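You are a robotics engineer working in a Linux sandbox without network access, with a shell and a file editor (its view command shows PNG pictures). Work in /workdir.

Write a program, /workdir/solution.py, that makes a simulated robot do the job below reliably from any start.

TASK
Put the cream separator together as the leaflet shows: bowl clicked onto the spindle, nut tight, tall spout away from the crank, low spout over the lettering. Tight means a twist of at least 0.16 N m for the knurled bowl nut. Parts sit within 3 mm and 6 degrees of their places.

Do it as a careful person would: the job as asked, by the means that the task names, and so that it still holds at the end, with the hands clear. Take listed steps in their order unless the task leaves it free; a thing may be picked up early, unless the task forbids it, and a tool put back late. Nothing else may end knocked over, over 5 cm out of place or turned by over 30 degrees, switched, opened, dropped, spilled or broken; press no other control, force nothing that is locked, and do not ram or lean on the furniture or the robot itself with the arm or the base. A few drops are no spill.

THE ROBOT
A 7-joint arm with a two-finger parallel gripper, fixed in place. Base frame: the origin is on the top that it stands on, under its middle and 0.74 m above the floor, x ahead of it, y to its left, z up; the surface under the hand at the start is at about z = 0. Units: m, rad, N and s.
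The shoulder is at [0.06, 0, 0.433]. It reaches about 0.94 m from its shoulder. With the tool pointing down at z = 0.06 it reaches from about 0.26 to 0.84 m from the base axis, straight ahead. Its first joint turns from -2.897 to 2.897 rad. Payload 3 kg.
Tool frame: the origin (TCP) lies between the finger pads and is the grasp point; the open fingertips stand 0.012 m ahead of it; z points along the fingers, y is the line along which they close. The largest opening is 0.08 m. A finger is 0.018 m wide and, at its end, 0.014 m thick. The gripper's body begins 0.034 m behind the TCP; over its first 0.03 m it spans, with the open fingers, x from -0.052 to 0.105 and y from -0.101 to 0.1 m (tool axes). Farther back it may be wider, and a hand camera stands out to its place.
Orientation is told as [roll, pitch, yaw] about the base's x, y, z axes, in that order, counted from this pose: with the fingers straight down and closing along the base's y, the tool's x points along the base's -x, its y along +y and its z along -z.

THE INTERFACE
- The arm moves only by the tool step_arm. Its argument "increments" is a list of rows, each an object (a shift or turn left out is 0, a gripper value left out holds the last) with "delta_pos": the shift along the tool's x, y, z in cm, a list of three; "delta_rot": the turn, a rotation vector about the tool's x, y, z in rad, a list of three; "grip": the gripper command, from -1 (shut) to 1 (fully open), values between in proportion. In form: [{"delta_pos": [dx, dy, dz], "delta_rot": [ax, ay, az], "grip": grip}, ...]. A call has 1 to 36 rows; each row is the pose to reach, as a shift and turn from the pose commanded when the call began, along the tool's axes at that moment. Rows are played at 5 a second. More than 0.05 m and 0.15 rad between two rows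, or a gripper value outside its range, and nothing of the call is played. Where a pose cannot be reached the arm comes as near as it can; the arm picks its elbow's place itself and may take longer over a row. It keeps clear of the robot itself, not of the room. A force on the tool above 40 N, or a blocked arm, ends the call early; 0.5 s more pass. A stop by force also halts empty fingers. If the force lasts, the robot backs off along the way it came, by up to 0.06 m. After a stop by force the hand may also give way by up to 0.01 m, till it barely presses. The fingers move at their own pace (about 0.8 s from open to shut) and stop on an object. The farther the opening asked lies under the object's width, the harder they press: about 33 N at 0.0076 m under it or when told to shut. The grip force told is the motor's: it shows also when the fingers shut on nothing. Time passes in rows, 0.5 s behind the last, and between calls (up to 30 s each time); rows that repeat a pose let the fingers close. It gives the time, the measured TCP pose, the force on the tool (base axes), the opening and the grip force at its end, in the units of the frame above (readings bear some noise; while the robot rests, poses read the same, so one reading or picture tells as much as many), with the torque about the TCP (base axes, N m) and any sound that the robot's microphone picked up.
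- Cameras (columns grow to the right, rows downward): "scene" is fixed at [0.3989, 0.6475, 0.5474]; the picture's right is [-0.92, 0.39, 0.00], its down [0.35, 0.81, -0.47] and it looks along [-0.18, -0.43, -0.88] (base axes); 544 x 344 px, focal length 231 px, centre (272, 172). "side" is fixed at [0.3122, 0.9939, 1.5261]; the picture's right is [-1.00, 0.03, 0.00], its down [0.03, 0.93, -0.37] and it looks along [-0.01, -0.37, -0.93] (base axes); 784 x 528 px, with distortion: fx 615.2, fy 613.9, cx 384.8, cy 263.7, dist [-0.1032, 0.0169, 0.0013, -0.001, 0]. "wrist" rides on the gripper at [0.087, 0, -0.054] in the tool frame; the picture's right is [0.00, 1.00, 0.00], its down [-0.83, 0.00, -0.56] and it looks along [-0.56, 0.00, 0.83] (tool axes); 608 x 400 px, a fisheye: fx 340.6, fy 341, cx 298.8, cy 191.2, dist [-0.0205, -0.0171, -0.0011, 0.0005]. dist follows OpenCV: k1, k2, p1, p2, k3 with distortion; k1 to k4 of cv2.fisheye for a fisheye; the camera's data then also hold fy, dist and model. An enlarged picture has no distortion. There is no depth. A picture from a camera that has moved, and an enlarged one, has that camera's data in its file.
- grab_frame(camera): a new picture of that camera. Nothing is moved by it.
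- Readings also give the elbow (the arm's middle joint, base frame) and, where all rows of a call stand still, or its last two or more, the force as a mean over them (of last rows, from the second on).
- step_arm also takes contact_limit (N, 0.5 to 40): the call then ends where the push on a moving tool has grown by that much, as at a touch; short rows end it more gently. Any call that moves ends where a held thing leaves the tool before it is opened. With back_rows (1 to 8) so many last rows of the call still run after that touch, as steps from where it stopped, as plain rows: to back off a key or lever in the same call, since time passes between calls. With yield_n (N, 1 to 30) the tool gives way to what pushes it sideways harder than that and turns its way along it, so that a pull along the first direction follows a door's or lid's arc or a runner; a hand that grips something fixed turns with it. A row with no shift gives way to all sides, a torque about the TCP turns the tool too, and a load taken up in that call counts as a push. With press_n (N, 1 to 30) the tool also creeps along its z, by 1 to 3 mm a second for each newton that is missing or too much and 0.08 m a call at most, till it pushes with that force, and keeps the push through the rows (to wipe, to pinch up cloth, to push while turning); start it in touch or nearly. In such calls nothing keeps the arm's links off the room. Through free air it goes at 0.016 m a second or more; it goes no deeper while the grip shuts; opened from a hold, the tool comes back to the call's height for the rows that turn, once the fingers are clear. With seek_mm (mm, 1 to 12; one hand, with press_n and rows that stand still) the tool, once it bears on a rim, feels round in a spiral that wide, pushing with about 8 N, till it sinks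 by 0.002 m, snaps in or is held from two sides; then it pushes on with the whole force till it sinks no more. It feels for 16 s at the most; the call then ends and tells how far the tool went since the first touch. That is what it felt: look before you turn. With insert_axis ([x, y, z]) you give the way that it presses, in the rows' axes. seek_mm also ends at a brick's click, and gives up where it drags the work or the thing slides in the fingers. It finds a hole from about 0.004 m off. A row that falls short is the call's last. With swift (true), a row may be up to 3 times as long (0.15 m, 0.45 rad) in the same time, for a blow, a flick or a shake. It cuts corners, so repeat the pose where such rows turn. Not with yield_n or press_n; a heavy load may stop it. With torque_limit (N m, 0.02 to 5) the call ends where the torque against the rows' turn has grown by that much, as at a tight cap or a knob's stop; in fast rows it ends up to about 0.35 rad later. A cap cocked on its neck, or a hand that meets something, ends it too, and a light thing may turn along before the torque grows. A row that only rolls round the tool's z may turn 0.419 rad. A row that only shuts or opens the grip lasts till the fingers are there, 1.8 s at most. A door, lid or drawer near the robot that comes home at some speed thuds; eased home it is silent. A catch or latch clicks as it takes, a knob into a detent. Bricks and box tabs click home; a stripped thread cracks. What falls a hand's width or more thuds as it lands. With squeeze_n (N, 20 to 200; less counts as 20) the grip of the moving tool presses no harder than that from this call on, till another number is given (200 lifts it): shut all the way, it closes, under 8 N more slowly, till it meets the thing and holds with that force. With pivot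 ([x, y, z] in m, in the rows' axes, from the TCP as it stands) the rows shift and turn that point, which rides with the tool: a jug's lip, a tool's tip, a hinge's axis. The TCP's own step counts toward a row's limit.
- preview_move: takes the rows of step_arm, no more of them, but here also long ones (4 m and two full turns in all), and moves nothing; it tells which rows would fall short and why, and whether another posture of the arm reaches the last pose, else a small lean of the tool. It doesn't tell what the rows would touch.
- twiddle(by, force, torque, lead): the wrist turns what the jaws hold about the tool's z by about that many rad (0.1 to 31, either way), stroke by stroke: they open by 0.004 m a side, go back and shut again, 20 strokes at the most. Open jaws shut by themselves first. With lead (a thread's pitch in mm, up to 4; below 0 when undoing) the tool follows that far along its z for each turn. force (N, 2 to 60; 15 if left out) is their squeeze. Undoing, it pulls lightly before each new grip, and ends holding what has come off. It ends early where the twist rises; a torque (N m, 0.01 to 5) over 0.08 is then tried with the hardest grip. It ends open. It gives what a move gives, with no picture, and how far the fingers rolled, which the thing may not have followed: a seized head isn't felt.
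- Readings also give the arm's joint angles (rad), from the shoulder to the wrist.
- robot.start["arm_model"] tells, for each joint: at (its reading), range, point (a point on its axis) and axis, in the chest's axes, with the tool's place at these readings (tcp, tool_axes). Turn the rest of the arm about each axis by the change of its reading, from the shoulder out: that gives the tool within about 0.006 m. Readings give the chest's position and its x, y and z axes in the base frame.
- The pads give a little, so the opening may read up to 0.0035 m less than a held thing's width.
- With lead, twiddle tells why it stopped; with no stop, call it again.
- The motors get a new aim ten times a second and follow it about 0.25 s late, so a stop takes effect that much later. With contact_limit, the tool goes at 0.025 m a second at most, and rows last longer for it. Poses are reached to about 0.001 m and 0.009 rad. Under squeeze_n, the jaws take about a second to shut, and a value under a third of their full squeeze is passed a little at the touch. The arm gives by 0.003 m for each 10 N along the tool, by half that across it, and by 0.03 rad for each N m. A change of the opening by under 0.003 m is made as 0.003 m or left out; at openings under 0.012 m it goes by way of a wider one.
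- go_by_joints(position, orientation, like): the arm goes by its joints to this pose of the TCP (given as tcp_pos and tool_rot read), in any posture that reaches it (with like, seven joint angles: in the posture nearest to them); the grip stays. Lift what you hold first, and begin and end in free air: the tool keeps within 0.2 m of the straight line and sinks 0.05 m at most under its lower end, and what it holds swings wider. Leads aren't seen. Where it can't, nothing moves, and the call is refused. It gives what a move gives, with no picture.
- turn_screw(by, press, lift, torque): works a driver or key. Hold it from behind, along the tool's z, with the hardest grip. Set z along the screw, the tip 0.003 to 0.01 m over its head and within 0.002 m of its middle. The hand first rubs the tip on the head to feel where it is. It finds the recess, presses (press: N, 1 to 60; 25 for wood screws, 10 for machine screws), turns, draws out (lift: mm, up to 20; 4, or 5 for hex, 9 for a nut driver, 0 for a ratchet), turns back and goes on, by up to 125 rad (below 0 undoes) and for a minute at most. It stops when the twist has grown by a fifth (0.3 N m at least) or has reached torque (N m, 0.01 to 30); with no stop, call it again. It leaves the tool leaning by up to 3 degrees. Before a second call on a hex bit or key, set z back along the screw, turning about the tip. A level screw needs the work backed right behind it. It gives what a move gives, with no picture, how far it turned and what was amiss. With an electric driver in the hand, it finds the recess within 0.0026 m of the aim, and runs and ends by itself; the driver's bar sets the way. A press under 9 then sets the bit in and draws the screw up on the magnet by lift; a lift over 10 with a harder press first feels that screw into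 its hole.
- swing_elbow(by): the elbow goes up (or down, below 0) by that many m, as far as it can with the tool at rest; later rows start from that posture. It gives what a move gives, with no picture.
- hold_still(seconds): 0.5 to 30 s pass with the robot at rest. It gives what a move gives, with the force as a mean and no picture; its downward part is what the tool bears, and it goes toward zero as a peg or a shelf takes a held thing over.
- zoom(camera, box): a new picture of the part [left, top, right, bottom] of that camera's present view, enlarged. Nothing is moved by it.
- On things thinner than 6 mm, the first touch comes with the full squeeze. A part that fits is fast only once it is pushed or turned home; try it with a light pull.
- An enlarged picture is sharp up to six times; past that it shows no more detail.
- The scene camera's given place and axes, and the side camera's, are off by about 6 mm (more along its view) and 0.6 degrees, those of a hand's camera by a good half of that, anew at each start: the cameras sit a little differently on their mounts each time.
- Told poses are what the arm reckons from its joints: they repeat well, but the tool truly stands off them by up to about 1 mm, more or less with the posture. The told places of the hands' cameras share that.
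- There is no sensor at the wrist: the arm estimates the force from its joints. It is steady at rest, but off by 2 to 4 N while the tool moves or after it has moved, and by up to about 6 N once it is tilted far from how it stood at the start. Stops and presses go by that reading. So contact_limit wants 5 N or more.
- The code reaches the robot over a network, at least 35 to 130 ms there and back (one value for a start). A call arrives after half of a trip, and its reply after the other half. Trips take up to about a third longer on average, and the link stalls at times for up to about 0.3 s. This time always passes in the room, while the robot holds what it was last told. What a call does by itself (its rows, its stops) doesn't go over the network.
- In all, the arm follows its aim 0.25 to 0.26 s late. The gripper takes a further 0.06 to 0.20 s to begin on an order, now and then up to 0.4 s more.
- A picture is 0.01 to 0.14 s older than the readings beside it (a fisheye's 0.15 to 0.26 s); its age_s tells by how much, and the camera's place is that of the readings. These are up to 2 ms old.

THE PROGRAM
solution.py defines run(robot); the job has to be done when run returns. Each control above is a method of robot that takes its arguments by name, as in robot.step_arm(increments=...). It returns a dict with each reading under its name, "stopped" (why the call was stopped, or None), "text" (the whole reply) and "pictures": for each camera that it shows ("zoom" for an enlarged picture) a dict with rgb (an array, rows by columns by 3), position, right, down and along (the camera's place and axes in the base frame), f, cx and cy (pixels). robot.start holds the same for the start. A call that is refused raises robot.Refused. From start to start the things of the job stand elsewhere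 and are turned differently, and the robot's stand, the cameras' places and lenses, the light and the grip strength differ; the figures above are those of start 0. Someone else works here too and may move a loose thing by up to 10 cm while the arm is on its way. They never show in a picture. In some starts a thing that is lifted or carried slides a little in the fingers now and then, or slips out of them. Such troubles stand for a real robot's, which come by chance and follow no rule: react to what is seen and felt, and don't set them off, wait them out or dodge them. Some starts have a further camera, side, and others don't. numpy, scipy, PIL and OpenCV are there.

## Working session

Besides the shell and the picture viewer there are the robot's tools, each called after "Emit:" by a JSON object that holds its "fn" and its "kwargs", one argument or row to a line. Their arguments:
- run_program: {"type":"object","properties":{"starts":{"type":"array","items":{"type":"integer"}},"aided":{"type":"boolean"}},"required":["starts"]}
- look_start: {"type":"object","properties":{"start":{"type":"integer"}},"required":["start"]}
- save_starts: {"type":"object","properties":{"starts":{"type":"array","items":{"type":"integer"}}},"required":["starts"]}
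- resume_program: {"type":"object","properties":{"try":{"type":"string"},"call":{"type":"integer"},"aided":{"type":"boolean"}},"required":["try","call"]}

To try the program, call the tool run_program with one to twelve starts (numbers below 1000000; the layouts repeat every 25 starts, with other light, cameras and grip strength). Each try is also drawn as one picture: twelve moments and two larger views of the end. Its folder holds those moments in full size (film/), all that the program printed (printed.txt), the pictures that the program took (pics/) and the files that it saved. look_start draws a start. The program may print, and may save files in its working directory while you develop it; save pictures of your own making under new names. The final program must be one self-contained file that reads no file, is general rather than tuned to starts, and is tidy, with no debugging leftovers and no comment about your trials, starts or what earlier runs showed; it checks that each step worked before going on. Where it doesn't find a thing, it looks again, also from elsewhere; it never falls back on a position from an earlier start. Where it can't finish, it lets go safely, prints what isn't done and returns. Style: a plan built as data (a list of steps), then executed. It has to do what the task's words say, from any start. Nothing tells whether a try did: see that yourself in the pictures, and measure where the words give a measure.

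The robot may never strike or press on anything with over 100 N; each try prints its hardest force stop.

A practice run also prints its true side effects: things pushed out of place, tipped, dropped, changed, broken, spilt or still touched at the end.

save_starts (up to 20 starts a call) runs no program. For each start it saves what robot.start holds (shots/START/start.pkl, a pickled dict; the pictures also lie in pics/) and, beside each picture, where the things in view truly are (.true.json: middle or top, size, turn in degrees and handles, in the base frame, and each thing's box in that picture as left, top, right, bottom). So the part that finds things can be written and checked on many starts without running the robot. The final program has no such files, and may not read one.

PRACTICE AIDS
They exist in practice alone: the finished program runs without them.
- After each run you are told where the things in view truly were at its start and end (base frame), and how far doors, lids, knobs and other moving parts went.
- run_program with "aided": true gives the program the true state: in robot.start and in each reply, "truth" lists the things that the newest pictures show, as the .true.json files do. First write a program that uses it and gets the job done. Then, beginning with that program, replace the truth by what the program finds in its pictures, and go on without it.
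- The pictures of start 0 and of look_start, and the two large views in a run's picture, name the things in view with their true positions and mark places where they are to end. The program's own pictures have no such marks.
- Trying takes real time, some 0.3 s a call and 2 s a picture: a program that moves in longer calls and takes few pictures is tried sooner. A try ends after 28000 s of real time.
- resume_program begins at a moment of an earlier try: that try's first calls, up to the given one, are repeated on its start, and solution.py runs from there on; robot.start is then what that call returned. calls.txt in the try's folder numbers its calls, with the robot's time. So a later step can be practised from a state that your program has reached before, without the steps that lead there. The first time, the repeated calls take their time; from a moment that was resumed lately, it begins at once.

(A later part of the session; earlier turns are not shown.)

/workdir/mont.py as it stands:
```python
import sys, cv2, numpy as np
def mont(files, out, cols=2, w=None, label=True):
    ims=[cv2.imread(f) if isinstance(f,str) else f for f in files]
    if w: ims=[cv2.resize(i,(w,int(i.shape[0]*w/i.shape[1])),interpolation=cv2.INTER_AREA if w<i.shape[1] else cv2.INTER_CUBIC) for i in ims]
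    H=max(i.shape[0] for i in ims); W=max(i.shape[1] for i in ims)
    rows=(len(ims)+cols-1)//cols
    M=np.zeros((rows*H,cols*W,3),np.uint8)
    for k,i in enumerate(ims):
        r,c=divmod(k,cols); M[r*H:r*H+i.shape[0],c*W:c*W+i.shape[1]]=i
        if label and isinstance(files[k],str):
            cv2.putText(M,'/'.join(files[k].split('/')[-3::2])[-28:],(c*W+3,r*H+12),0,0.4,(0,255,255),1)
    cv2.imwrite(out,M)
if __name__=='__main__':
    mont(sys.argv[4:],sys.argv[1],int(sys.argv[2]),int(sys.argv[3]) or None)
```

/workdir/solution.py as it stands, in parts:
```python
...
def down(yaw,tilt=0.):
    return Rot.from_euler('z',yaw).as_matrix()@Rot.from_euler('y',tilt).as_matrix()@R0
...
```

View /workdir/tmp/a.png

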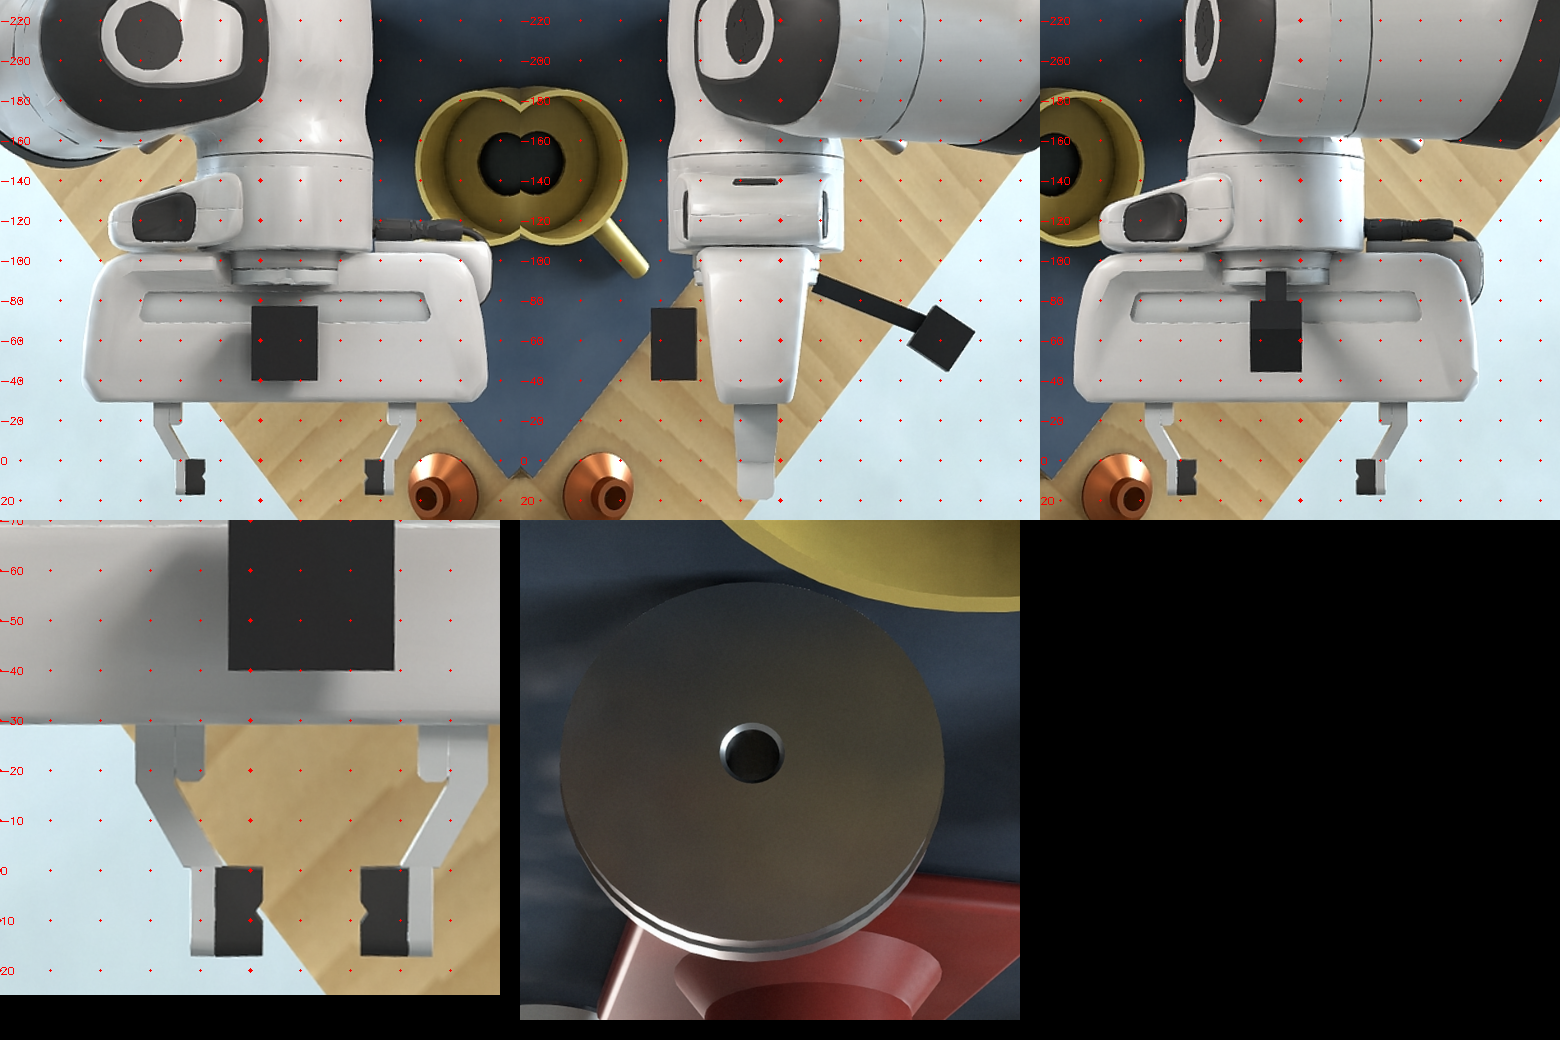

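```bash
cd /workdir; mkdir -p src; cat > src/a_geom.py <<'E'
import math
from dataclasses import dataclass, field

import cv2
import numpy as np
from scipy.optimize import least_squares
from scipy.spatial.transform import Rotation

MM = 1e-3
UP = np.array([0.0, 0.0, 1.0])
TOOL_DOWN = np.diag([-1.0, 1.0, -1.0])


class Trouble(Exception):
    """A step did not work out; the text says what was seen or felt."""


# ---------------------------------------------------------------- geometry

def norm(v):
    return np.linalg.norm(v, axis=-1)


def unit(v):
    v = np.asarray(v, float)
    return v / (norm(v)[..., None] + 1e-12)


def turn(vector):
    return cv2.Rodrigues(np.asarray(vector, float))[0]


def turn_of(matrix):
    return Rotation.from_matrix(matrix).as_rotvec()


def heading(angle):
    return np.array([math.cos(angle), math.sin(angle), 0.0])


def bearing(v):
    return math.atan2(v[1], v[0])


def wrap(angle):
    return (angle + math.pi) % math.tau - math.pi


def angle_between(a, b):
    return math.acos(np.clip(unit(a) @ unit(b), -1, 1))


def swing(a, b):
    """The shortest turn that takes direction a to direction b."""
    axis = np.cross(a, b)
    return turn(unit(axis if norm(axis) > 1e-9 else [1, 0, 0]) * angle_between(a, b))


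class Pose:
    """A rigid placement: called on points it maps them, and `@` chains two."""

    def __init__(self, p=(0, 0, 0), R=np.eye(3)):
        self.p, self.R = np.array(p, float), np.array(R, float)

    def __call__(self, points):
        return np.asarray(points, float) @ self.R.T + self.p

    def __matmul__(self, other):
        return Pose(self(other.p), self.R @ other.R)

    @property
    def inverse(self):
        return Pose(-self.R.T @ self.p, self.R.T)

    @property
    def axis(self):
        return self.R[:, 2]

    @property
    def yaw(self):
        return bearing(self.R[:, 0])

    @property
    def tilt(self):
        return angle_between(self.axis, UP)

    def shifted(self, by):
        return Pose(self.p + by, self.R)

    def turned(self, vector, about):
        R = turn(vector)
        return Pose(about + R @ (self.p - about), R @ self.R)


def upright(p, yaw=0.0):
    return Pose(p, turn(UP * yaw))
E
cat > src/b_cam.py <<'E'


# ---------------------------------------------------------------- pictures

class Lens:
    """Pinhole or fisheye projection between camera axes and pixels."""

    def __init__(self, picture):
        self.focal = np.array([picture["f"], picture.get("fy", picture["f"])])
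        self.centre = np.array([picture["cx"], picture["cy"]])
        self.size = np.array(picture["rgb"].shape[1::-1])
        self.fisheye = picture["dist"] if picture.get("model") == "fisheye" else None

    def pixels(self, q):
        if self.fisheye is None:
            return q[..., :2] / np.maximum(q[..., 2:], 1e-4) * self.focal + self.centre
        t = np.minimum(np.arctan2(norm(q[..., :2]), q[..., 2]), 1.4)[..., None]
        bent = t * (1 + sum(k * t ** (2 * i + 2) for i, k in enumerate(self.fisheye)))
        return unit(q[..., :2]) * bent * self.focal + self.centre


def told_camera(picture):
    u, _, vt = np.linalg.svd(np.array([picture[k] for k in ("right", "down", "along")]).T)
    return Pose(picture["position"], u @ vt)
E
cat > src/e_kin.py <<'E'


# ---------------------------------------------------------------- the arm

class Kinematics:
    """The arm's joints as told at the start, for judging reach and posture."""

    def __init__(self, start):
        model = start["arm_model"]
        chest = Pose(start["chest position"], np.array(start["chest axes"]).T)
        self.zero = np.array(model["at"])
        self.low, self.high = np.array(model["range"]).T
        self.points = chest(model["point"])
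        self.axes = unit(model["axis"]) @ chest.R.T
        self.tool = tool_pose(start)

    def forward(self, joints):
        """The tool's pose, and each joint's point and axis."""
        link, points, axes = Pose(), [], []
        for point, axis, angle in zip(self.points, self.axes, joints - self.zero):
            points.append(link(point))
            axes.append(link.R @ axis)
            link = link @ Pose().turned(axis * angle, point)
        return link @ self.tool, np.array(points), np.array(axes)

    def solve(self, goal, joints=None, margin=0.08):
        """Joint angles that reach the goal with the elbow up, or None."""
        if joints is None:
            azimuth = bearing(goal.p - 0.15 * goal.axis)
            level = swing(goal.axis, -UP) @ goal.R @ TOOL_DOWN
            middle = (self.low[6] + self.high[6]) / 2
            roll = middle + wrap(azimuth - bearing(level[:, 0]) - middle)
            joints = np.array([azimuth, 0.3, 0.0, 2.0, 0.0, 0.9, roll])
        low, high = self.low + margin, self.high - margin
        low[3] = 0.65
        freedom = np.array([1, 1, 0.25, 1, 1, 1, 1.0])
        for _ in range(40):
            tool, points, axes = self.forward(joints)
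            error = np.r_[goal.p - tool.p, 0.3 * turn_of(goal.R @ tool.R.T)]
            if norm(error) < 4e-4:
                return joints
            J = np.c_[np.cross(axes, tool.p - points), 0.3 * axes].T * freedom
            step = freedom * (J.T @ np.linalg.solve(J @ J.T + 2e-4 * np.eye(6), error))
            joints = np.clip(joints + step / max(1, abs(step).max() / 0.4), low, high)
        return None


def tool_pose(reading):
    return Pose(reading["tcp_pos"], Rotation.from_euler("xyz", reading["tool_rot"]).as_matrix() @ TOOL_DOWN)
E
cat > dev/e4.py <<'E'

import pickle
def run(robot):
    K=Kinematics(robot.start); lens=Lens(robot.start['pictures']['wrist']); mount=tool_pose(robot.start).inverse@told_camera(robot.start['pictures']['wrist'])
    L=[]; st={'r':robot.start}
    def go(T):
        q=K.solve(T)
        st['r']=robot.go_by_joints(position=T.p.tolist(),orientation=Rotation.from_matrix(T.R@TOOL_DOWN).as_euler('xyz').tolist(),like=q.tolist())
        print(np.round(q,2),st['r']['joint angles'],st['r']['clock'])
    def station(P,h):
        az=bearing(P); r=min(norm(P[:2])-0.03,0.52); C=heading(az)*r+UP*h
        el=math.atan2(norm(P[:2])-r,h)+0.13
        R=turn(UP*az)@turn([0,0.596-el,0])@TOOL_DOWN
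        return Pose(C-R@mount.p,R)
    def snap(P,half,name):
        T=tool_pose(st['r']); cam=T@mount; az=bearing(P)
        g=np.array([P+half*heading(a) for a in np.arange(16)*math.pi/8])
        uv=lens.pixels(cam.inverse(g)); lo=np.clip(uv.min(0),0,lens.size); hi=np.clip(uv.max(0),0,lens.size)
        r=robot.zoom(camera='wrist',box=[int(lo[0]),int(lo[1]),int(hi[0]),int(hi[1])])
        L.append(dict(name=name,pic=r['pictures']['zoom'],reading={k:v for k,v in st['r'].items() if k not in('pictures','truth')}))
    p=np.array(robot.start['tcp_pos']); P=heading(bearing(p))*0.5
    go(station(P,0.6)); r=robot.grab_frame(camera='wrist'); L.append(dict(name='first',pic=r['pictures']['wrist'],reading={k:v for k,v in st['r'].items() if k not in('pictures','truth')}))
    low=[t for t in robot.start['truth'] if t['name'].startswith('low')][0]
    yaw=math.radians(low['yaw'])+math.pi; H=upright(low['centre'],yaw)([0.32,0.0495,0]); H[2]=0.01; F=upright(H,yaw)
    for x in (-0.44,-0.22,0,0.22,0.44):
        P=F([x,0,0]); go(station(P,0.52)); snap(P,0.27,'over')
    pickle.dump(dict(L=L,truth=robot.start['truth'],H=H,yaw=yaw,start={k:v for k,v in robot.start.items() if k!='truth'}),open('survey.pkl','wb'))
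E
cat src/a_geom.py src/b_cam.py src/e_kin.py dev/e4.py > solution.py
```

```text
(no output)
```

Emit:
{"fn": "run_program", "kwargs": {
  "starts": [0,1,2,3,4,6,7,8,9,14],
  "aided": true
}}

```text
start 0: the program ran to its end; ended at 13 s after 12 calls; force stops 0; side effects: none; picture: runs/006_start0/film.png
truly, at the start (base frame, m): copper distributor middle [0.72, 0.14, 0.012], turned 160.0 degrees; skimming disc middle [0.516, 0.311, 0.022], turned 135.0 degrees; skimming disc middle [0.369, 0.536, 0.021], turned -28.0 degrees; skimming disc middle [0.476, 0.429, 0.021], turned 114.0 degrees; skimming disc middle [0.226, 0.502, 0.022], turned 130.0 degrees; skimming disc middle [0.294, 0.591, 0.022], turned 112.0 degrees; skimming disc middle [0.199, 0.682, 0.022], turned 107.0 degrees; brass top disc middle [0.58, 0.247, 0.023], turned 135.0 degrees; bowl hood middle [0.315, 0.194, 0.064], turned 135.0 degrees; tall milk spout middle [0.446, 0.011, 0.054], turned -58.0 degrees; low cream spout middle [0.511, 0.173, 0.031], turned -45.0 degrees; float chamber middle [0.117, 0.548, 0.03], turned 135.0 degrees; copper float middle [0.01, 0.707, 0.023], turned 82.0 degrees; milk tank middle [-0.035, 0.58, 0.044], turned 135.0 degrees; tank stopper middle [0.069, 0.378, 0.017], turned -46.0 degrees; bowl bottom middle [0.375, 0.308, 0.04], turned 149.0 degrees
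truly, at the end (base frame, m): copper distributor middle [0.72, 0.14, 0.012], turned 160.0 degrees; skimming disc middle [0.516, 0.311, 0.022], turned 135.0 degrees; skimming disc middle [0.369, 0.536, 0.021], turned -28.0 degrees; skimming disc middle [0.476, 0.429, 0.021], turned 114.0 degrees; skimming disc middle [0.226, 0.502, 0.022], turned 130.0 degrees; skimming disc middle [0.294, 0.591, 0.022], turned 112.0 degrees; skimming disc middle [0.199, 0.682, 0.022], turned 107.0 degrees; brass top disc middle [0.58, 0.247, 0.023], turned 135.0 degrees; bowl hood middle [0.315, 0.194, 0.064], turned 135.0 degrees; tall milk spout middle [0.446, 0.011, 0.054], turned -58.0 degrees; low cream spout middle [0.511, 0.173, 0.031], turned -45.0 degrees; float chamber middle [0.117, 0.548, 0.03], turned 135.0 degrees; copper float middle [0.01, 0.707, 0.023], turned 82.0 degrees; milk tank middle [-0.035, 0.58, 0.044], turned 135.0 degrees; tank stopper middle [0.069, 0.378, 0.017], turned -46.0 degrees; bowl bottom middle [0.375, 0.308, 0.04], turned 149.0 degrees
[1.27 0.11 0.   1.66 0.04 1.78 0.09] [1.204, 0.112, 0.07, 1.665, 0.031, 1.777, 0.098] 2.4
[0.1  0.15 0.   1.81 0.   1.56 0.01] [0.145, 0.155, -0.045, 1.806, 0.01, 1.562, -0.003] 5.5
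[ 0.53 -0.1   0.    2.12  0.02  1.52  0.05] [0.51, -0.094, 0.021, 2.119, 0.021, 1.525, 0.047] 7.1
[ 1.06 -0.08  0.    2.1   0.04  1.53  0.09] [0.969, -0.079, 0.093, 2.101, 0.044, 1.522, 0.079] 9.6
[1.48 0.26 0.   1.66 0.04 1.62 0.09] [1.464, 0.264, 0.021, 1.662, 0.031, 1.625, 0.089] 11.3
[1.75 0.27 0.   1.63 0.01 1.41 0.09] [1.705, 0.267, 0.058, 1.632, -0.003, 1.414, 0.101] 12.7

start 1: the program ran to its end; ended at 13 s after 12 calls; force stops 0; side effects: none; picture: runs/006_start1/film.png
truly, at the start (base frame, m): copper distributor middle [0.544, -0.058, 0.018], turned -113.0 degrees; skimming disc middle [0.481, 0.205, 0.022], turned 135.0 degrees; skimming disc middle [0.4, 0.27, 0.022], turned -127.0 degrees; skimming disc middle [0.368, 0.348, 0.022], turned -53.0 degrees; skimming disc middle [0.047, 0.269, 0.022], turned -111.0 degrees; skimming disc middle [0.285, 0.443, 0.022], turned 142.0 degrees; skimming disc middle [0.163, 0.523, 0.022], turned 135.0 degrees; brass top disc middle [0.544, 0.142, 0.023], turned 135.0 degrees; bowl hood middle [0.224, -0.012, 0.034], turned 138.0 degrees; tall milk spout middle [0.403, -0.126, 0.052], turned 110.0 degrees; low cream spout middle [0.476, 0.067, 0.031], turned -45.0 degrees; float chamber middle [0.1, 0.378, 0.03], turned 137.0 degrees; copper float middle [0.011, 0.711, 0.013], turned 119.0 degrees; milk tank middle [-0.071, 0.474, 0.044], turned 135.0 degrees; tank stopper middle [-0.013, 0.319, 0.018], turned 48.0 degrees; bowl bottom middle [0.361, 0.17, 0.073], turned 135.0 degrees
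truly, at the end (base frame, m): copper distributor middle [0.544, -0.058, 0.018], turned -113.0 degrees; skimming disc middle [0.481, 0.205, 0.022], turned 135.0 degrees; skimming disc middle [0.4, 0.27, 0.022], turned -127.0 degrees; skimming disc middle [0.368, 0.348, 0.022], turned -53.0 degrees; skimming disc middle [0.047, 0.269, 0.022], turned -111.0 degrees; skimming disc middle [0.285, 0.443, 0.022], turned 142.0 degrees; skimming disc middle [0.163, 0.523, 0.022], turned 135.0 degrees; brass top disc middle [0.544, 0.142, 0.023], turned 135.0 degrees; bowl hood middle [0.224, -0.012, 0.034], turned 138.0 degrees; tall milk spout middle [0.403, -0.126, 0.052], turned 110.0 degrees; low cream spout middle [0.476, 0.067, 0.031], turned -45.0 degrees; float chamber middle [0.1, 0.378, 0.03], turned 137.0 degrees; copper float middle [0.011, 0.711, 0.013], turned 119.0 degrees; milk tank middle [-0.071, 0.474, 0.044], turned 135.0 degrees; tank stopper middle [-0.013, 0.319, 0.018], turned 48.0 degrees; bowl bottom middle [0.361, 0.17, 0.073], turned 135.0 degrees
[1.35 0.13 0.   1.64 0.04 1.79 0.1 ] [1.299, 0.126, 0.065, 1.646, 0.033, 1.784, 0.098] 2.5
[-0.11  0.1  -0.    1.88 -0.    1.57 -0.01] [-0.024, 0.098, -0.091, 1.885, 0.005, 1.566, -0.017] 5.7
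[ 0.31 -0.33  0.    2.36  0.01  1.52  0.03] [0.305, -0.33, 0.002, 2.363, 0.016, 1.518, 0.037] 7.4
[ 0.98 -0.42  0.01  2.44  0.05  1.52  0.1 ] [0.953, -0.415, 0.035, 2.44, 0.056, 1.524, 0.086] 9.2
[ 1.54 -0.07  0.01  2.09  0.05  1.53  0.1 ] [1.456, -0.068, 0.084, 2.089, 0.051, 1.527, 0.098] 11.1
[1.82 0.38 0.   1.49 0.03 1.63 0.09] [1.777, 0.38, 0.063, 1.484, 0.012, 1.635, 0.101] 13.0

start 2: the program ran to its end; ended at 13 s after 12 calls; force stops 0; side effects: none; picture: runs/006_start2/film.png
truly, at the start (base frame, m): copper distributor middle [0.706, 0.071, 0.012], turned 165.0 degrees; skimming disc middle [0.551, 0.276, 0.022], turned 135.0 degrees; skimming disc middle [0.524, 0.371, 0.022], turned 41.0 degrees; skimming disc middle [0.433, 0.429, 0.022], turned -16.0 degrees; skimming disc middle [0.344, 0.465, 0.022], turned -52.0 degrees; skimming disc middle [0.297, 0.53, 0.022], turned 135.0 degrees; skimming disc middle [0.233, 0.594, 0.022], turned 135.0 degrees; brass top disc middle [0.615, 0.212, 0.023], turned 135.0 degrees; bowl hood middle [0.362, 0.129, 0.064], turned -83.0 degrees; tall milk spout middle [0.423, -0.029, 0.048], turned -91.0 degrees; low cream spout middle [0.547, 0.138, 0.031], turned -45.0 degrees; float chamber middle [0.162, 0.421, 0.03], turned -168.0 degrees; copper float middle [0.001, 0.717, 0.013], turned 166.0 degrees; milk tank middle [0.027, 0.534, 0.044], turned 41.0 degrees; tank stopper middle [0.078, 0.361, 0.016], turned -46.0 degrees; bowl bottom middle [0.431, 0.24, 0.073], turned 135.0 degrees
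truly, at the end (base frame, m): copper distributor middle [0.706, 0.071, 0.012], turned 165.0 degrees; skimming disc middle [0.551, 0.276, 0.022], turned 135.0 degrees; skimming disc middle [0.524, 0.371, 0.022], turned 41.0 degrees; skimming disc middle [0.433, 0.429, 0.022], turned -16.0 degrees; skimming disc middle [0.344, 0.465, 0.022], turned -52.0 degrees; skimming disc middle [0.297, 0.53, 0.022], turned 135.0 degrees; skimming disc middle [0.233, 0.594, 0.022], turned 135.0 degrees; brass top disc middle [0.615, 0.212, 0.023], turned 135.0 degrees; bowl hood middle [0.362, 0.129, 0.064], turned -83.0 degrees; tall milk spout middle [0.423, -0.029, 0.048], turned -91.0 degrees; low cream spout middle [0.547, 0.138, 0.031], turned -45.0 degrees; float chamber middle [0.162, 0.421, 0.03], turned -168.0 degrees; copper float middle [0.001, 0.717, 0.013], turned 166.0 degrees; milk tank middle [0.027, 0.534, 0.044], turned 41.0 degrees; tank stopper middle [0.078, 0.361, 0.016], turned -46.0 degrees; bowl bottom middle [0.431, 0.24, 0.073], turned 135.0 degrees
[1.65 0.19 0.   1.56 0.04 1.81 0.1 ] [1.599, 0.194, 0.066, 1.555, 0.03, 1.81, 0.106] 2.5
[0.03 0.12 0.   1.84 0.   1.5  0.  ] [0.112, 0.122, -0.082, 1.841, 0.009, 1.497, -0.003] 6.1
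[ 0.41 -0.05  0.    2.07  0.02  1.53  0.04] [0.304, -0.052, 0.113, 2.07, 0.017, 1.529, 0.037] 7.8
[ 0.94 -0.11  0.    2.14  0.04  1.52  0.08] [0.925, -0.106, 0.021, 2.135, 0.038, 1.527, 0.077] 9.7
[1.4  0.16 0.   1.8  0.04 1.59 0.09] [1.365, 0.162, 0.047, 1.801, 0.031, 1.583, 0.099] 11.3
[1.7  0.29 0.   1.6  0.02 1.49 0.09] [1.693, 0.295, 0.012, 1.595, 0.017, 1.492, 0.093] 12.9

start 3: the program ran to its end; ended at 10 s after 12 calls; force stops 0; side effects: none; picture: runs/006_start3/film.png
truly, at the start (base frame, m): copper distributor middle [0.537, -0.342, 0.012], turned 144.0 degrees; skimming disc middle [0.585, -0.095, 0.022], turned 90.0 degrees; skimming disc middle [0.572, -0.003, 0.022], turned 162.0 degrees; skimming disc middle [0.619, 0.086, 0.022], turned -18.0 degrees; skimming disc middle [0.598, 0.208, 0.022], turned 58.0 degrees; skimming disc middle [0.621, 0.336, 0.022], turned 167.0 degrees; skimming disc middle [0.478, 0.25, 0.022], turned -84.0 degrees; brass top disc middle [0.585, -0.185, 0.023], turned 90.0 degrees; bowl hood middle [0.319, -0.02, 0.064], turned 85.0 degrees; tall milk spout middle [0.257, -0.198, 0.047], turned 135.0 degrees; low cream spout middle [0.484, -0.19, 0.031], turned -90.0 degrees; float chamber middle [0.47, 0.355, 0.03], turned 90.0 degrees; copper float middle [0.577, 0.615, 0.013], turned 120.0 degrees; milk tank middle [0.385, 0.485, 0.044], turned 90.0 degrees; tank stopper middle [0.286, 0.274, 0.04], turned 97.0 degrees; bowl bottom middle [0.478, 0.015, 0.033], turned 25.0 degrees
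truly, at the end (base frame, m): copper distributor middle [0.537, -0.342, 0.012], turned 144.0 degrees; skimming disc middle [0.585, -0.095, 0.022], turned 90.0 degrees; skimming disc middle [0.572, -0.003, 0.022], turned 162.0 degrees; skimming disc middle [0.619, 0.086, 0.022], turned -18.0 degrees; skimming disc middle [0.598, 0.208, 0.022], turned 58.0 degrees; skimming disc middle [0.621, 0.336, 0.022], turned 167.0 degrees; skimming disc middle [0.478, 0.25, 0.022], turned -84.0 degrees; brass top disc middle [0.585, -0.185, 0.023], turned 90.0 degrees; bowl hood middle [0.319, -0.02, 0.064], turned 85.0 degrees; tall milk spout middle [0.257, -0.198, 0.047], turned 135.0 degrees; low cream spout middle [0.484, -0.19, 0.031], turned -90.0 degrees; float chamber middle [0.47, 0.355, 0.03], turned 90.0 degrees; copper float middle [0.577, 0.615, 0.013], turned 120.0 degrees; milk tank middle [0.385, 0.485, 0.044], turned 90.0 degrees; tank stopper middle [0.286, 0.274, 0.04], turned 97.0 degrees; bowl bottom middle [0.478, 0.015, 0.033], turned 25.0 degrees
[-0.5   0.01 -0.    1.8  -0.02  1.76 -0.05] [-0.403, 0.005, -0.103, 1.796, -0.023, 1.754, -0.049] 2.2
[-0.67  0.15 -0.    1.81 -0.02  1.58 -0.05] [-0.656, 0.152, -0.024, 1.813, -0.017, 1.585, -0.059] 3.3
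[-0.23 -0.15 -0.    2.18 -0.01  1.52 -0.02] [-0.234, -0.152, 0.005, 2.182, -0.009, 1.524, -0.023] 5.0
[ 0.32 -0.12  0.    2.14  0.01  1.52  0.03] [0.302, -0.119, 0.023, 2.147, 0.012, 1.524, 0.033] 7.4
[0.74 0.2  0.   1.74 0.02 1.59 0.06] [0.719, 0.199, 0.023, 1.747, 0.019, 1.587, 0.054] 8.9
[1.   0.1  0.   1.85 0.01 1.29 0.08] [0.848, 0.101, 0.159, 1.852, -0.007, 1.3, 0.089] 10.2

start 4: the program ran to its end; ended at 13 s after 12 calls; force stops 0; side effects: none; picture: runs/006_start4/film.png
truly, at the start (base frame, m): copper distributor middle [0.22, -0.643, 0.022], turned -106.0 degrees; skimming disc middle [0.343, -0.501, 0.022], turned -44.0 degrees; skimming disc middle [0.41, -0.417, 0.022], turned 45.0 degrees; skimming disc middle [0.518, -0.376, 0.022], turned -50.0 degrees; skimming disc middle [0.577, -0.256, 0.022], turned 62.0 degrees; skimming disc middle [0.377, -0.056, 0.022], turned 13.0 degrees; skimming disc middle [0.664, -0.21, 0.022], turned -177.0 degrees; brass top disc middle [0.283, -0.544, 0.023], turned 45.0 degrees; bowl hood middle [0.238, -0.244, 0.064], turned 145.0 degrees; tall milk spout middle [0.102, -0.391, 0.054], turned -145.0 degrees; low cream spout middle [0.208, -0.476, 0.031], turned -135.0 degrees; float chamber middle [0.535, -0.083, 0.03], turned 127.0 degrees; copper float middle [0.83, -0.047, 0.023], turned -50.0 degrees; milk tank middle [0.677, 0.04, 0.044], turned 76.0 degrees; tank stopper middle [0.484, -0.004, 0.05], turned 45.0 degrees; bowl bottom middle [0.311, -0.361, 0.073], turned 45.0 degrees
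truly, at the end (base frame, m): copper distributor middle [0.22, -0.643, 0.022], turned -106.0 degrees; skimming disc middle [0.343, -0.501, 0.022], turned -44.0 degrees; skimming disc middle [0.41, -0.417, 0.022], turned 45.0 degrees; skimming disc middle [0.518, -0.376, 0.022], turned -50.0 degrees; skimming disc middle [0.577, -0.256, 0.022], turned 62.0 degrees; skimming disc middle [0.377, -0.056, 0.022], turned 13.0 degrees; skimming disc middle [0.664, -0.21, 0.022], turned -177.0 degrees; brass top disc middle [0.283, -0.544, 0.023], turned 45.0 degrees; bowl hood middle [0.238, -0.244, 0.064], turned 145.0 degrees; tall milk spout middle [0.102, -0.391, 0.054], turned -145.0 degrees; low cream spout middle [0.208, -0.476, 0.031], turned -135.0 degrees; float chamber middle [0.535, -0.083, 0.03], turned 127.0 degrees; copper float middle [0.83, -0.047, 0.023], turned -50.0 degrees; milk tank middle [0.677, 0.04, 0.044], turned 76.0 degrees; tank stopper middle [0.484, -0.004, 0.05], turned 45.0 degrees; bowl bottom middle [0.311, -0.361, 0.073], turned 45.0 degrees
[-0.27 -0.01 -0.    1.81 -0.01  1.75 -0.02] [-0.094, -0.01, -0.173, 1.817, -0.012, 1.751, -0.024] 2.2
[-1.49  0.28 -0.    1.64 -0.03  1.63 -0.09] [-1.461, 0.283, -0.042, 1.635, -0.028, 1.634, -0.099] 5.3
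[-1.08 -0.07 -0.    2.09 -0.04  1.53 -0.09] [-1.206, -0.072, 0.12, 2.091, -0.033, 1.527, -0.093] 6.8
[-0.55 -0.1  -0.    2.13 -0.02  1.52 -0.05] [-0.56, -0.105, 0.012, 2.131, -0.019, 1.52, -0.052] 8.9
[-0.12  0.16 -0.    1.8  -0.    1.57 -0.01] [-0.141, 0.155, 0.024, 1.806, -0.009, 1.571, -0.007] 11.1
[0.15 0.02 0.   1.95 0.   1.27 0.01] [-0.002, 0.024, 0.154, 1.948, -0.003, 1.276, 0.019] 13.1

start 6: the program ran to its end; ended at 11 s after 12 calls; force stops 0; side effects: none; picture: runs/006_start6/film.png
truly, at the start (base frame, m): copper distributor middle [0.503, -0.276, 0.018], turned -123.0 degrees; skimming disc middle [0.535, -0.045, 0.022], turned 90.0 degrees; skimming disc middle [0.535, 0.045, 0.022], turned 90.0 degrees; skimming disc middle [0.535, 0.135, 0.022], turned 90.0 degrees; skimming disc middle [0.506, 0.232, 0.022], turned 81.0 degrees; skimming disc middle [0.535, 0.315, 0.022], turned 90.0 degrees; skimming disc middle [0.562, 0.473, 0.022], turned -144.0 degrees; brass top disc middle [0.535, -0.135, 0.023], turned 90.0 degrees; bowl hood middle [0.285, 0.05, 0.064], turned 165.0 degrees; tall milk spout middle [0.284, -0.158, 0.054], turned -106.0 degrees; low cream spout middle [0.434, -0.139, 0.031], turned -90.0 degrees; float chamber middle [0.43, 0.39, 0.03], turned 16.0 degrees; copper float middle [0.401, 0.646, 0.013], turned -111.0 degrees; milk tank middle [0.335, 0.535, 0.044], turned 90.0 degrees; tank stopper middle [0.218, 0.355, 0.009], turned 5.0 degrees; bowl bottom middle [0.41, 0.024, 0.033], turned 0.0 degrees
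truly, at the end (base frame, m): copper distributor middle [0.503, -0.276, 0.018], turned -123.0 degrees; skimming disc middle [0.535, -0.045, 0.022], turned 90.0 degrees; skimming disc middle [0.535, 0.045, 0.022], turned 90.0 degrees; skimming disc middle [0.535, 0.135, 0.022], turned 90.0 degrees; skimming disc middle [0.506, 0.232, 0.022], turned 81.0 degrees; skimming disc middle [0.535, 0.315, 0.022], turned 90.0 degrees; skimming disc middle [0.562, 0.473, 0.022], turned -144.0 degrees; brass top disc middle [0.535, -0.135, 0.023], turned 90.0 degrees; bowl hood middle [0.285, 0.05, 0.064], turned 165.0 degrees; tall milk spout middle [0.284, -0.158, 0.054], turned -106.0 degrees; low cream spout middle [0.434, -0.139, 0.031], turned -90.0 degrees; float chamber middle [0.43, 0.39, 0.03], turned 16.0 degrees; copper float middle [0.401, 0.646, 0.013], turned -111.0 degrees; milk tank middle [0.335, 0.535, 0.044], turned 90.0 degrees; tank stopper middle [0.218, 0.355, 0.009], turned 5.0 degrees; bowl bottom middle [0.41, 0.024, 0.033], turned 0.0 degrees
[-0.36 -0.   -0.    1.81 -0.01  1.75 -0.03] [-0.274, -0.005, -0.086, 1.81, -0.014, 1.749, -0.037] 2.1
[-0.65 -0.06 -0.    2.08 -0.03  1.53 -0.06] [-0.433, -0.063, -0.22, 2.084, -0.037, 1.527, -0.049] 3.5
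[-0.11 -0.33 -0.    2.36 -0.01  1.52 -0.01] [-0.113, -0.328, 0.002, 2.361, -0.007, 1.517, -0.016] 5.3
[ 0.49 -0.19  0.    2.23  0.02  1.51  0.05] [0.476, -0.187, 0.017, 2.222, 0.023, 1.52, 0.045] 7.2
[0.87 0.22 0.   1.72 0.03 1.6  0.07] [0.843, 0.223, 0.037, 1.716, 0.023, 1.599, 0.07] 9.0
[1.1  0.1  0.   1.85 0.01 1.27 0.09] [0.955, 0.106, 0.155, 1.843, -0.01, 1.279, 0.101] 10.4

start 7: the program ran to its end; ended at 11 s after 12 calls; force stops 0; side effects: none; picture: runs/006_start7/film.png
truly, at the start (base frame, m): copper distributor middle [0.721, 0.142, 0.022], turned -26.0 degrees; skimming disc middle [0.551, 0.276, 0.022], turned 135.0 degrees; skimming disc middle [0.488, 0.34, 0.022], turned 135.0 degrees; skimming disc middle [0.455, 0.44, 0.022], turned 110.0 degrees; skimming disc middle [0.328, 0.533, 0.022], turned 0.0 degrees; skimming disc middle [0.25, 0.464, 0.022], turned -163.0 degrees; skimming disc middle [0.246, 0.632, 0.022], turned 75.0 degrees; brass top disc middle [0.615, 0.212, 0.023], turned 135.0 degrees; bowl hood middle [0.322, 0.134, 0.064], turned 119.0 degrees; tall milk spout middle [0.433, -0.046, 0.046], turned -134.0 degrees; low cream spout middle [0.547, 0.138, 0.031], turned -45.0 degrees; float chamber middle [0.152, 0.513, 0.03], turned 135.0 degrees; copper float middle [0.091, 0.716, 0.023], turned 87.0 degrees; milk tank middle [0.0, 0.544, 0.044], turned 135.0 degrees; tank stopper middle [0.056, 0.353, 0.009], turned 60.0 degrees; bowl bottom middle [0.431, 0.24, 0.073], turned 135.0 degrees
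truly, at the end (base frame, m): copper distributor middle [0.721, 0.142, 0.022], turned -26.0 degrees; skimming disc middle [0.551, 0.276, 0.022], turned 135.0 degrees; skimming disc middle [0.488, 0.34, 0.022], turned 135.0 degrees; skimming disc middle [0.455, 0.44, 0.022], turned 110.0 degrees; skimming disc middle [0.328, 0.533, 0.022], turned 0.0 degrees; skimming disc middle [0.25, 0.464, 0.022], turned -163.0 degrees; skimming disc middle [0.246, 0.632, 0.022], turned 75.0 degrees; brass top disc middle [0.615, 0.212, 0.023], turned 135.0 degrees; bowl hood middle [0.322, 0.134, 0.064], turned 119.0 degrees; tall milk spout middle [0.433, -0.046, 0.046], turned -134.0 degrees; low cream spout middle [0.547, 0.138, 0.031], turned -45.0 degrees; float chamber middle [0.152, 0.513, 0.03], turned 135.0 degrees; copper float middle [0.091, 0.716, 0.023], turned 87.0 degrees; milk tank middle [0.0, 0.544, 0.044], turned 135.0 degrees; tank stopper middle [0.056, 0.353, 0.009], turned 60.0 degrees; bowl bottom middle [0.431, 0.24, 0.073], turned 135.0 degrees
[ 0.23 -0.01  0.    1.82  0.01  1.75  0.02] [0.195, -0.01, 0.035, 1.815, 0.009, 1.751, 0.021] 2.2
[0.03 0.12 0.   1.84 0.   1.5  0.  ] [0.091, 0.126, -0.061, 1.834, 0.009, 1.504, 0.0] 3.5
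[ 0.41 -0.05  0.    2.07  0.02  1.53  0.04] [0.283, -0.051, 0.133, 2.068, 0.019, 1.529, 0.031] 5.1
[ 0.94 -0.11  0.    2.14  0.04  1.52  0.08] [0.883, -0.11, 0.061, 2.136, 0.042, 1.522, 0.073] 7.2
[1.4  0.16 0.   1.8  0.04 1.59 0.09] [1.321, 0.162, 0.093, 1.801, 0.026, 1.583, 0.103] 9.0
[1.7  0.29 0.   1.6  0.02 1.49 0.09] [1.705, 0.293, 0.0, 1.597, 0.019, 1.491, 0.089] 10.6

start 8: the program ran to its end; ended at 14 s after 12 calls; force stops 0; side effects: none; picture: runs/006_start8/film.png
truly, at the start (base frame, m): copper distributor middle [0.62, 0.124, 0.022], turned -88.0 degrees; skimming disc middle [0.445, 0.241, 0.022], turned 135.0 degrees; skimming disc middle [0.415, 0.315, 0.022], turned 36.0 degrees; skimming disc middle [0.318, 0.368, 0.022], turned 135.0 degrees; skimming disc middle [0.272, 0.438, 0.022], turned 10.0 degrees; skimming disc middle [0.21, 0.504, 0.022], turned 74.0 degrees; skimming disc middle [0.136, 0.578, 0.022], turned -65.0 degrees; brass top disc middle [0.509, 0.177, 0.023], turned 135.0 degrees; bowl hood middle [0.244, 0.104, 0.064], turned 160.0 degrees; tall milk spout middle [0.376, -0.102, 0.052], turned -27.0 degrees; low cream spout middle [0.441, 0.102, 0.031], turned -45.0 degrees; float chamber middle [0.055, 0.388, 0.03], turned 121.0 degrees; copper float middle [0.001, 0.731, 0.023], turned 130.0 degrees; milk tank middle [-0.043, 0.521, 0.044], turned 4.0 degrees; tank stopper middle [-0.12, 0.336, 0.009], turned 18.0 degrees; bowl bottom middle [0.306, 0.18, 0.033], turned -77.0 degrees
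truly, at the end (base frame, m): copper distributor middle [0.62, 0.124, 0.022], turned -88.0 degrees; skimming disc middle [0.445, 0.241, 0.022], turned 135.0 degrees; skimming disc middle [0.415, 0.315, 0.022], turned 36.0 degrees; skimming disc middle [0.318, 0.368, 0.022], turned 135.0 degrees; skimming disc middle [0.272, 0.438, 0.022], turned 10.0 degrees; skimming disc middle [0.21, 0.504, 0.022], turned 74.0 degrees; skimming disc middle [0.136, 0.578, 0.022], turned -65.0 degrees; brass top disc middle [0.509, 0.177, 0.023], turned 135.0 degrees; bowl hood middle [0.244, 0.104, 0.064], turned 160.0 degrees; tall milk spout middle [0.376, -0.102, 0.052], turned -27.0 degrees; low cream spout middle [0.441, 0.102, 0.031], turned -45.0 degrees; float chamber middle [0.055, 0.388, 0.03], turned 121.0 degrees; copper float middle [0.001, 0.731, 0.023], turned 130.0 degrees; milk tank middle [-0.043, 0.521, 0.044], turned 4.0 degrees; tank stopper middle [-0.12, 0.336, 0.009], turned 18.0 degrees; bowl bottom middle [0.306, 0.18, 0.033], turned -77.0 degrees
[1.51 0.16 0.   1.6  0.04 1.8  0.1 ] [1.473, 0.159, 0.042, 1.6, 0.035, 1.798, 0.106] 2.6
[-0.04 -0.01 -0.    2.02 -0.    1.54 -0.  ] [0.354, -0.016, -0.394, 2.025, -0.003, 1.539, -0.002] 6.0
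[ 0.44 -0.39  0.    2.42  0.02  1.52  0.05] [0.452, -0.393, -0.005, 2.419, 0.024, 1.52, 0.049] 7.7
[ 1.14 -0.37  0.01  2.4   0.05  1.52  0.11] [1.1, -0.365, 0.04, 2.395, 0.059, 1.518, 0.099] 9.8
[1.62 0.04 0.01 1.96 0.04 1.55 0.1 ] [1.525, 0.038, 0.101, 1.96, 0.037, 1.55, 0.101] 12.3
[1.87 0.35 0.   1.52 0.02 1.55 0.09] [1.881, 0.346, -0.01, 1.525, 0.03, 1.55, 0.084] 13.9

start 9: the program ran to its end; ended at 12 s after 12 calls; force stops 0; side effects: none; picture: runs/006_start9/film.png
truly, at the start (base frame, m): copper distributor middle [0.569, -0.23, 0.022], turned -166.0 degrees; skimming disc middle [0.535, -0.045, 0.022], turned 90.0 degrees; skimming disc middle [0.535, 0.045, 0.022], turned 90.0 degrees; skimming disc middle [0.267, 0.128, 0.022], turned 96.0 degrees; skimming disc middle [0.574, 0.219, 0.022], turned 74.0 degrees; skimming disc middle [0.57, 0.328, 0.022], turned 96.0 degrees; skimming disc middle [0.578, 0.418, 0.022], turned -149.0 degrees; brass top disc middle [0.535, -0.135, 0.023], turned 90.0 degrees; bowl hood middle [0.262, 0.007, 0.064], turned -24.0 degrees; tall milk spout middle [0.267, -0.218, 0.055], turned 18.0 degrees; low cream spout middle [0.434, -0.139, 0.031], turned -90.0 degrees; float chamber middle [0.407, 0.376, 0.03], turned -17.0 degrees; copper float middle [0.485, 0.66, 0.013], turned 65.0 degrees; milk tank middle [0.381, 0.535, 0.044], turned 90.0 degrees; tank stopper middle [0.243, 0.309, 0.013], turned 27.0 degrees; bowl bottom middle [0.38, 0.008, 0.033], turned -156.0 degrees
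truly, at the end (base frame, m): copper distributor middle [0.569, -0.23, 0.022], turned -166.0 degrees; skimming disc middle [0.535, -0.045, 0.022], turned 90.0 degrees; skimming disc middle [0.535, 0.045, 0.022], turned 90.0 degrees; skimming disc middle [0.267, 0.128, 0.022], turned 96.0 degrees; skimming disc middle [0.574, 0.219, 0.022], turned 74.0 degrees; skimming disc middle [0.57, 0.328, 0.022], turned 96.0 degrees; skimming disc middle [0.578, 0.418, 0.022], turned -149.0 degrees; brass top disc middle [0.535, -0.135, 0.023], turned 90.0 degrees; bowl hood middle [0.262, 0.007, 0.064], turned -24.0 degrees; tall milk spout middle [0.267, -0.218, 0.055], turned 18.0 degrees; low cream spout middle [0.434, -0.139, 0.031], turned -90.0 degrees; float chamber middle [0.407, 0.376, 0.03], turned -17.0 degrees; copper float middle [0.485, 0.66, 0.013], turned 65.0 degrees; milk tank middle [0.381, 0.535, 0.044], turned 90.0 degrees; tank stopper middle [0.243, 0.309, 0.013], turned 27.0 degrees; bowl bottom middle [0.38, 0.008, 0.033], turned -156.0 degrees
[ 0.15 -0.01  0.    1.82  0.01  1.75  0.01] [0.115, -0.014, 0.037, 1.819, 0.007, 1.751, 0.01] 2.2
[-0.65 -0.06 -0.    2.08 -0.03  1.53 -0.06] [-0.602, -0.061, -0.054, 2.079, -0.026, 1.534, -0.054] 5.0
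[-0.11 -0.33 -0.    2.36 -0.01  1.52 -0.01] [-0.119, -0.328, 0.002, 2.36, -0.003, 1.52, -0.017] 7.4
[ 0.49 -0.19  0.    2.23  0.02  1.52  0.05] [0.478, -0.197, 0.014, 2.231, 0.021, 1.513, 0.047] 9.2
[0.87 0.22 0.   1.72 0.03 1.6  0.06] [0.819, 0.223, 0.065, 1.716, 0.014, 1.6, 0.08] 10.8
[1.1  0.1  0.   1.85 0.01 1.27 0.08] [1.035, 0.105, 0.07, 1.843, 0.0, 1.279, 0.086] 12.0

start 14: the program ran to its end; ended at 10 s after 12 calls; force stops 0; side effects: none; picture: runs/006_start14/film.png
truly, at the start (base frame, m): copper distributor middle [0.668, 0.05, 0.012], turned 156.0 degrees; skimming disc middle [0.551, 0.276, 0.022], turned 135.0 degrees; skimming disc middle [0.488, 0.34, 0.022], turned 135.0 degrees; skimming disc middle [0.449, 0.418, 0.022], turned -43.0 degrees; skimming disc middle [0.361, 0.467, 0.022], turned 135.0 degrees; skimming disc middle [0.336, 0.541, 0.022], turned -136.0 degrees; skimming disc middle [0.223, 0.58, 0.022], turned -122.0 degrees; brass top disc middle [0.615, 0.212, 0.023], turned 135.0 degrees; bowl hood middle [0.285, 0.119, 0.061], turned -102.0 degrees; tall milk spout middle [0.463, -0.005, 0.054], turned -24.0 degrees; low cream spout middle [0.547, 0.138, 0.031], turned -45.0 degrees; float chamber middle [0.151, 0.502, 0.03], turned 140.0 degrees; copper float middle [0.069, 0.779, 0.013], turned -84.0 degrees; milk tank middle [0.0, 0.544, 0.044], turned 135.0 degrees; tank stopper middle [0.042, 0.425, 0.018], turned 161.0 degrees; bowl bottom middle [0.431, 0.24, 0.073], turned 135.0 degrees
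truly, at the end (base frame, m): copper distributor middle [0.668, 0.05, 0.012], turned 156.0 degrees; skimming disc middle [0.551, 0.276, 0.022], turned 135.0 degrees; skimming disc middle [0.488, 0.34, 0.022], turned 135.0 degrees; skimming disc middle [0.449, 0.418, 0.022], turned -43.0 degrees; skimming disc middle [0.361, 0.467, 0.022], turned 135.0 degrees; skimming disc middle [0.336, 0.541, 0.022], turned -136.0 degrees; skimming disc middle [0.223, 0.58, 0.022], turned -122.0 degrees; brass top disc middle [0.615, 0.212, 0.023], turned 135.0 degrees; bowl hood middle [0.285, 0.119, 0.061], turned -102.0 degrees; tall milk spout middle [0.463, -0.005, 0.054], turned -24.0 degrees; low cream spout middle [0.547, 0.138, 0.031], turned -45.0 degrees; float chamber middle [0.151, 0.502, 0.03], turned 140.0 degrees; copper float middle [0.069, 0.779, 0.013], turned -84.0 degrees; milk tank middle [0.0, 0.544, 0.044], turned 135.0 degrees; tank stopper middle [0.042, 0.425, 0.018], turned 161.0 degrees; bowl bottom middle [0.431, 0.24, 0.073], turned 135.0 degrees
[ 0.33 -0.01  0.    1.81  0.01  1.75  0.03] [0.309, -0.003, 0.023, 1.808, 0.012, 1.751, 0.026] 1.9
[0.03 0.12 0.   1.84 0.   1.5  0.  ] [0.147, 0.129, -0.122, 1.834, 0.019, 1.504, -0.012] 3.3
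[ 0.41 -0.05  0.    2.07  0.02  1.53  0.04] [0.339, -0.051, 0.075, 2.068, 0.017, 1.529, 0.035] 5.3
[ 0.94 -0.11  0.    2.14  0.04  1.52  0.08] [0.911, -0.112, 0.035, 2.138, 0.035, 1.52, 0.079] 6.9
[1.4  0.16 0.   1.8  0.04 1.59 0.09] [1.358, 0.162, 0.051, 1.799, 0.031, 1.585, 0.094] 8.5
[1.7  0.29 0.   1.6  0.02 1.49 0.09] [1.705, 0.29, -0.003, 1.604, 0.024, 1.485, 0.084] 10.0
```

```bash
cd /workdir
cat > tmp/t.py <<'E'
import pickle
exec(open('src/a_geom.py').read()+open('src/b_cam.py').read())
from mont import mont
ims=[]
for s in (0,1,3,4,7,8):
    D=pickle.load(open(f'runs/006_start{s}/survey.pkl','rb')); F=upright(D['H'],D['yaw'])
    xs=np.arange(-0.6,0.6,0.0016); ys=np.arange(0.32,-0.26,-0.0016)
    P=F(np.stack(np.broadcast_arrays(xs[None],ys[:,None],0*xs[None]),-1)); out=np.zeros(P.shape,np.uint8); best=np.full(P.shape[:2],9.)
    for l in D['L'][1:]:
        cam=told_camera(l['pic']); le=Lens(l['pic']); uv=le.pixels(cam.inverse(P)).astype(np.float32)
        im=cv2.remap(l['pic']['rgb'][...,::-1].copy(),uv[...,0],uv[...,1],cv2.INTER_LINEAR); d=norm(P-cam.p); d[(uv<0).any(-1)|(uv>le.size-1).any(-1)]=10
        m=d<best; out[m]=im[m]; best[m]=d[m]
    for x in np.arange(-0.5,0.6,0.1):
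        for y in np.arange(-0.2,0.31,0.1): cv2.circle(out,(int((x+.6)/.0016),int((.32-y)/.0016)),1,(0,255,0),-1)
    cv2.putText(out,str(s),(5,20),0,0.7,(0,255,255),2); ims.append(out)
mont(ims,'tmp/a.png',2)
E
python3 tmp/t.py
```

```text
(no output)
```

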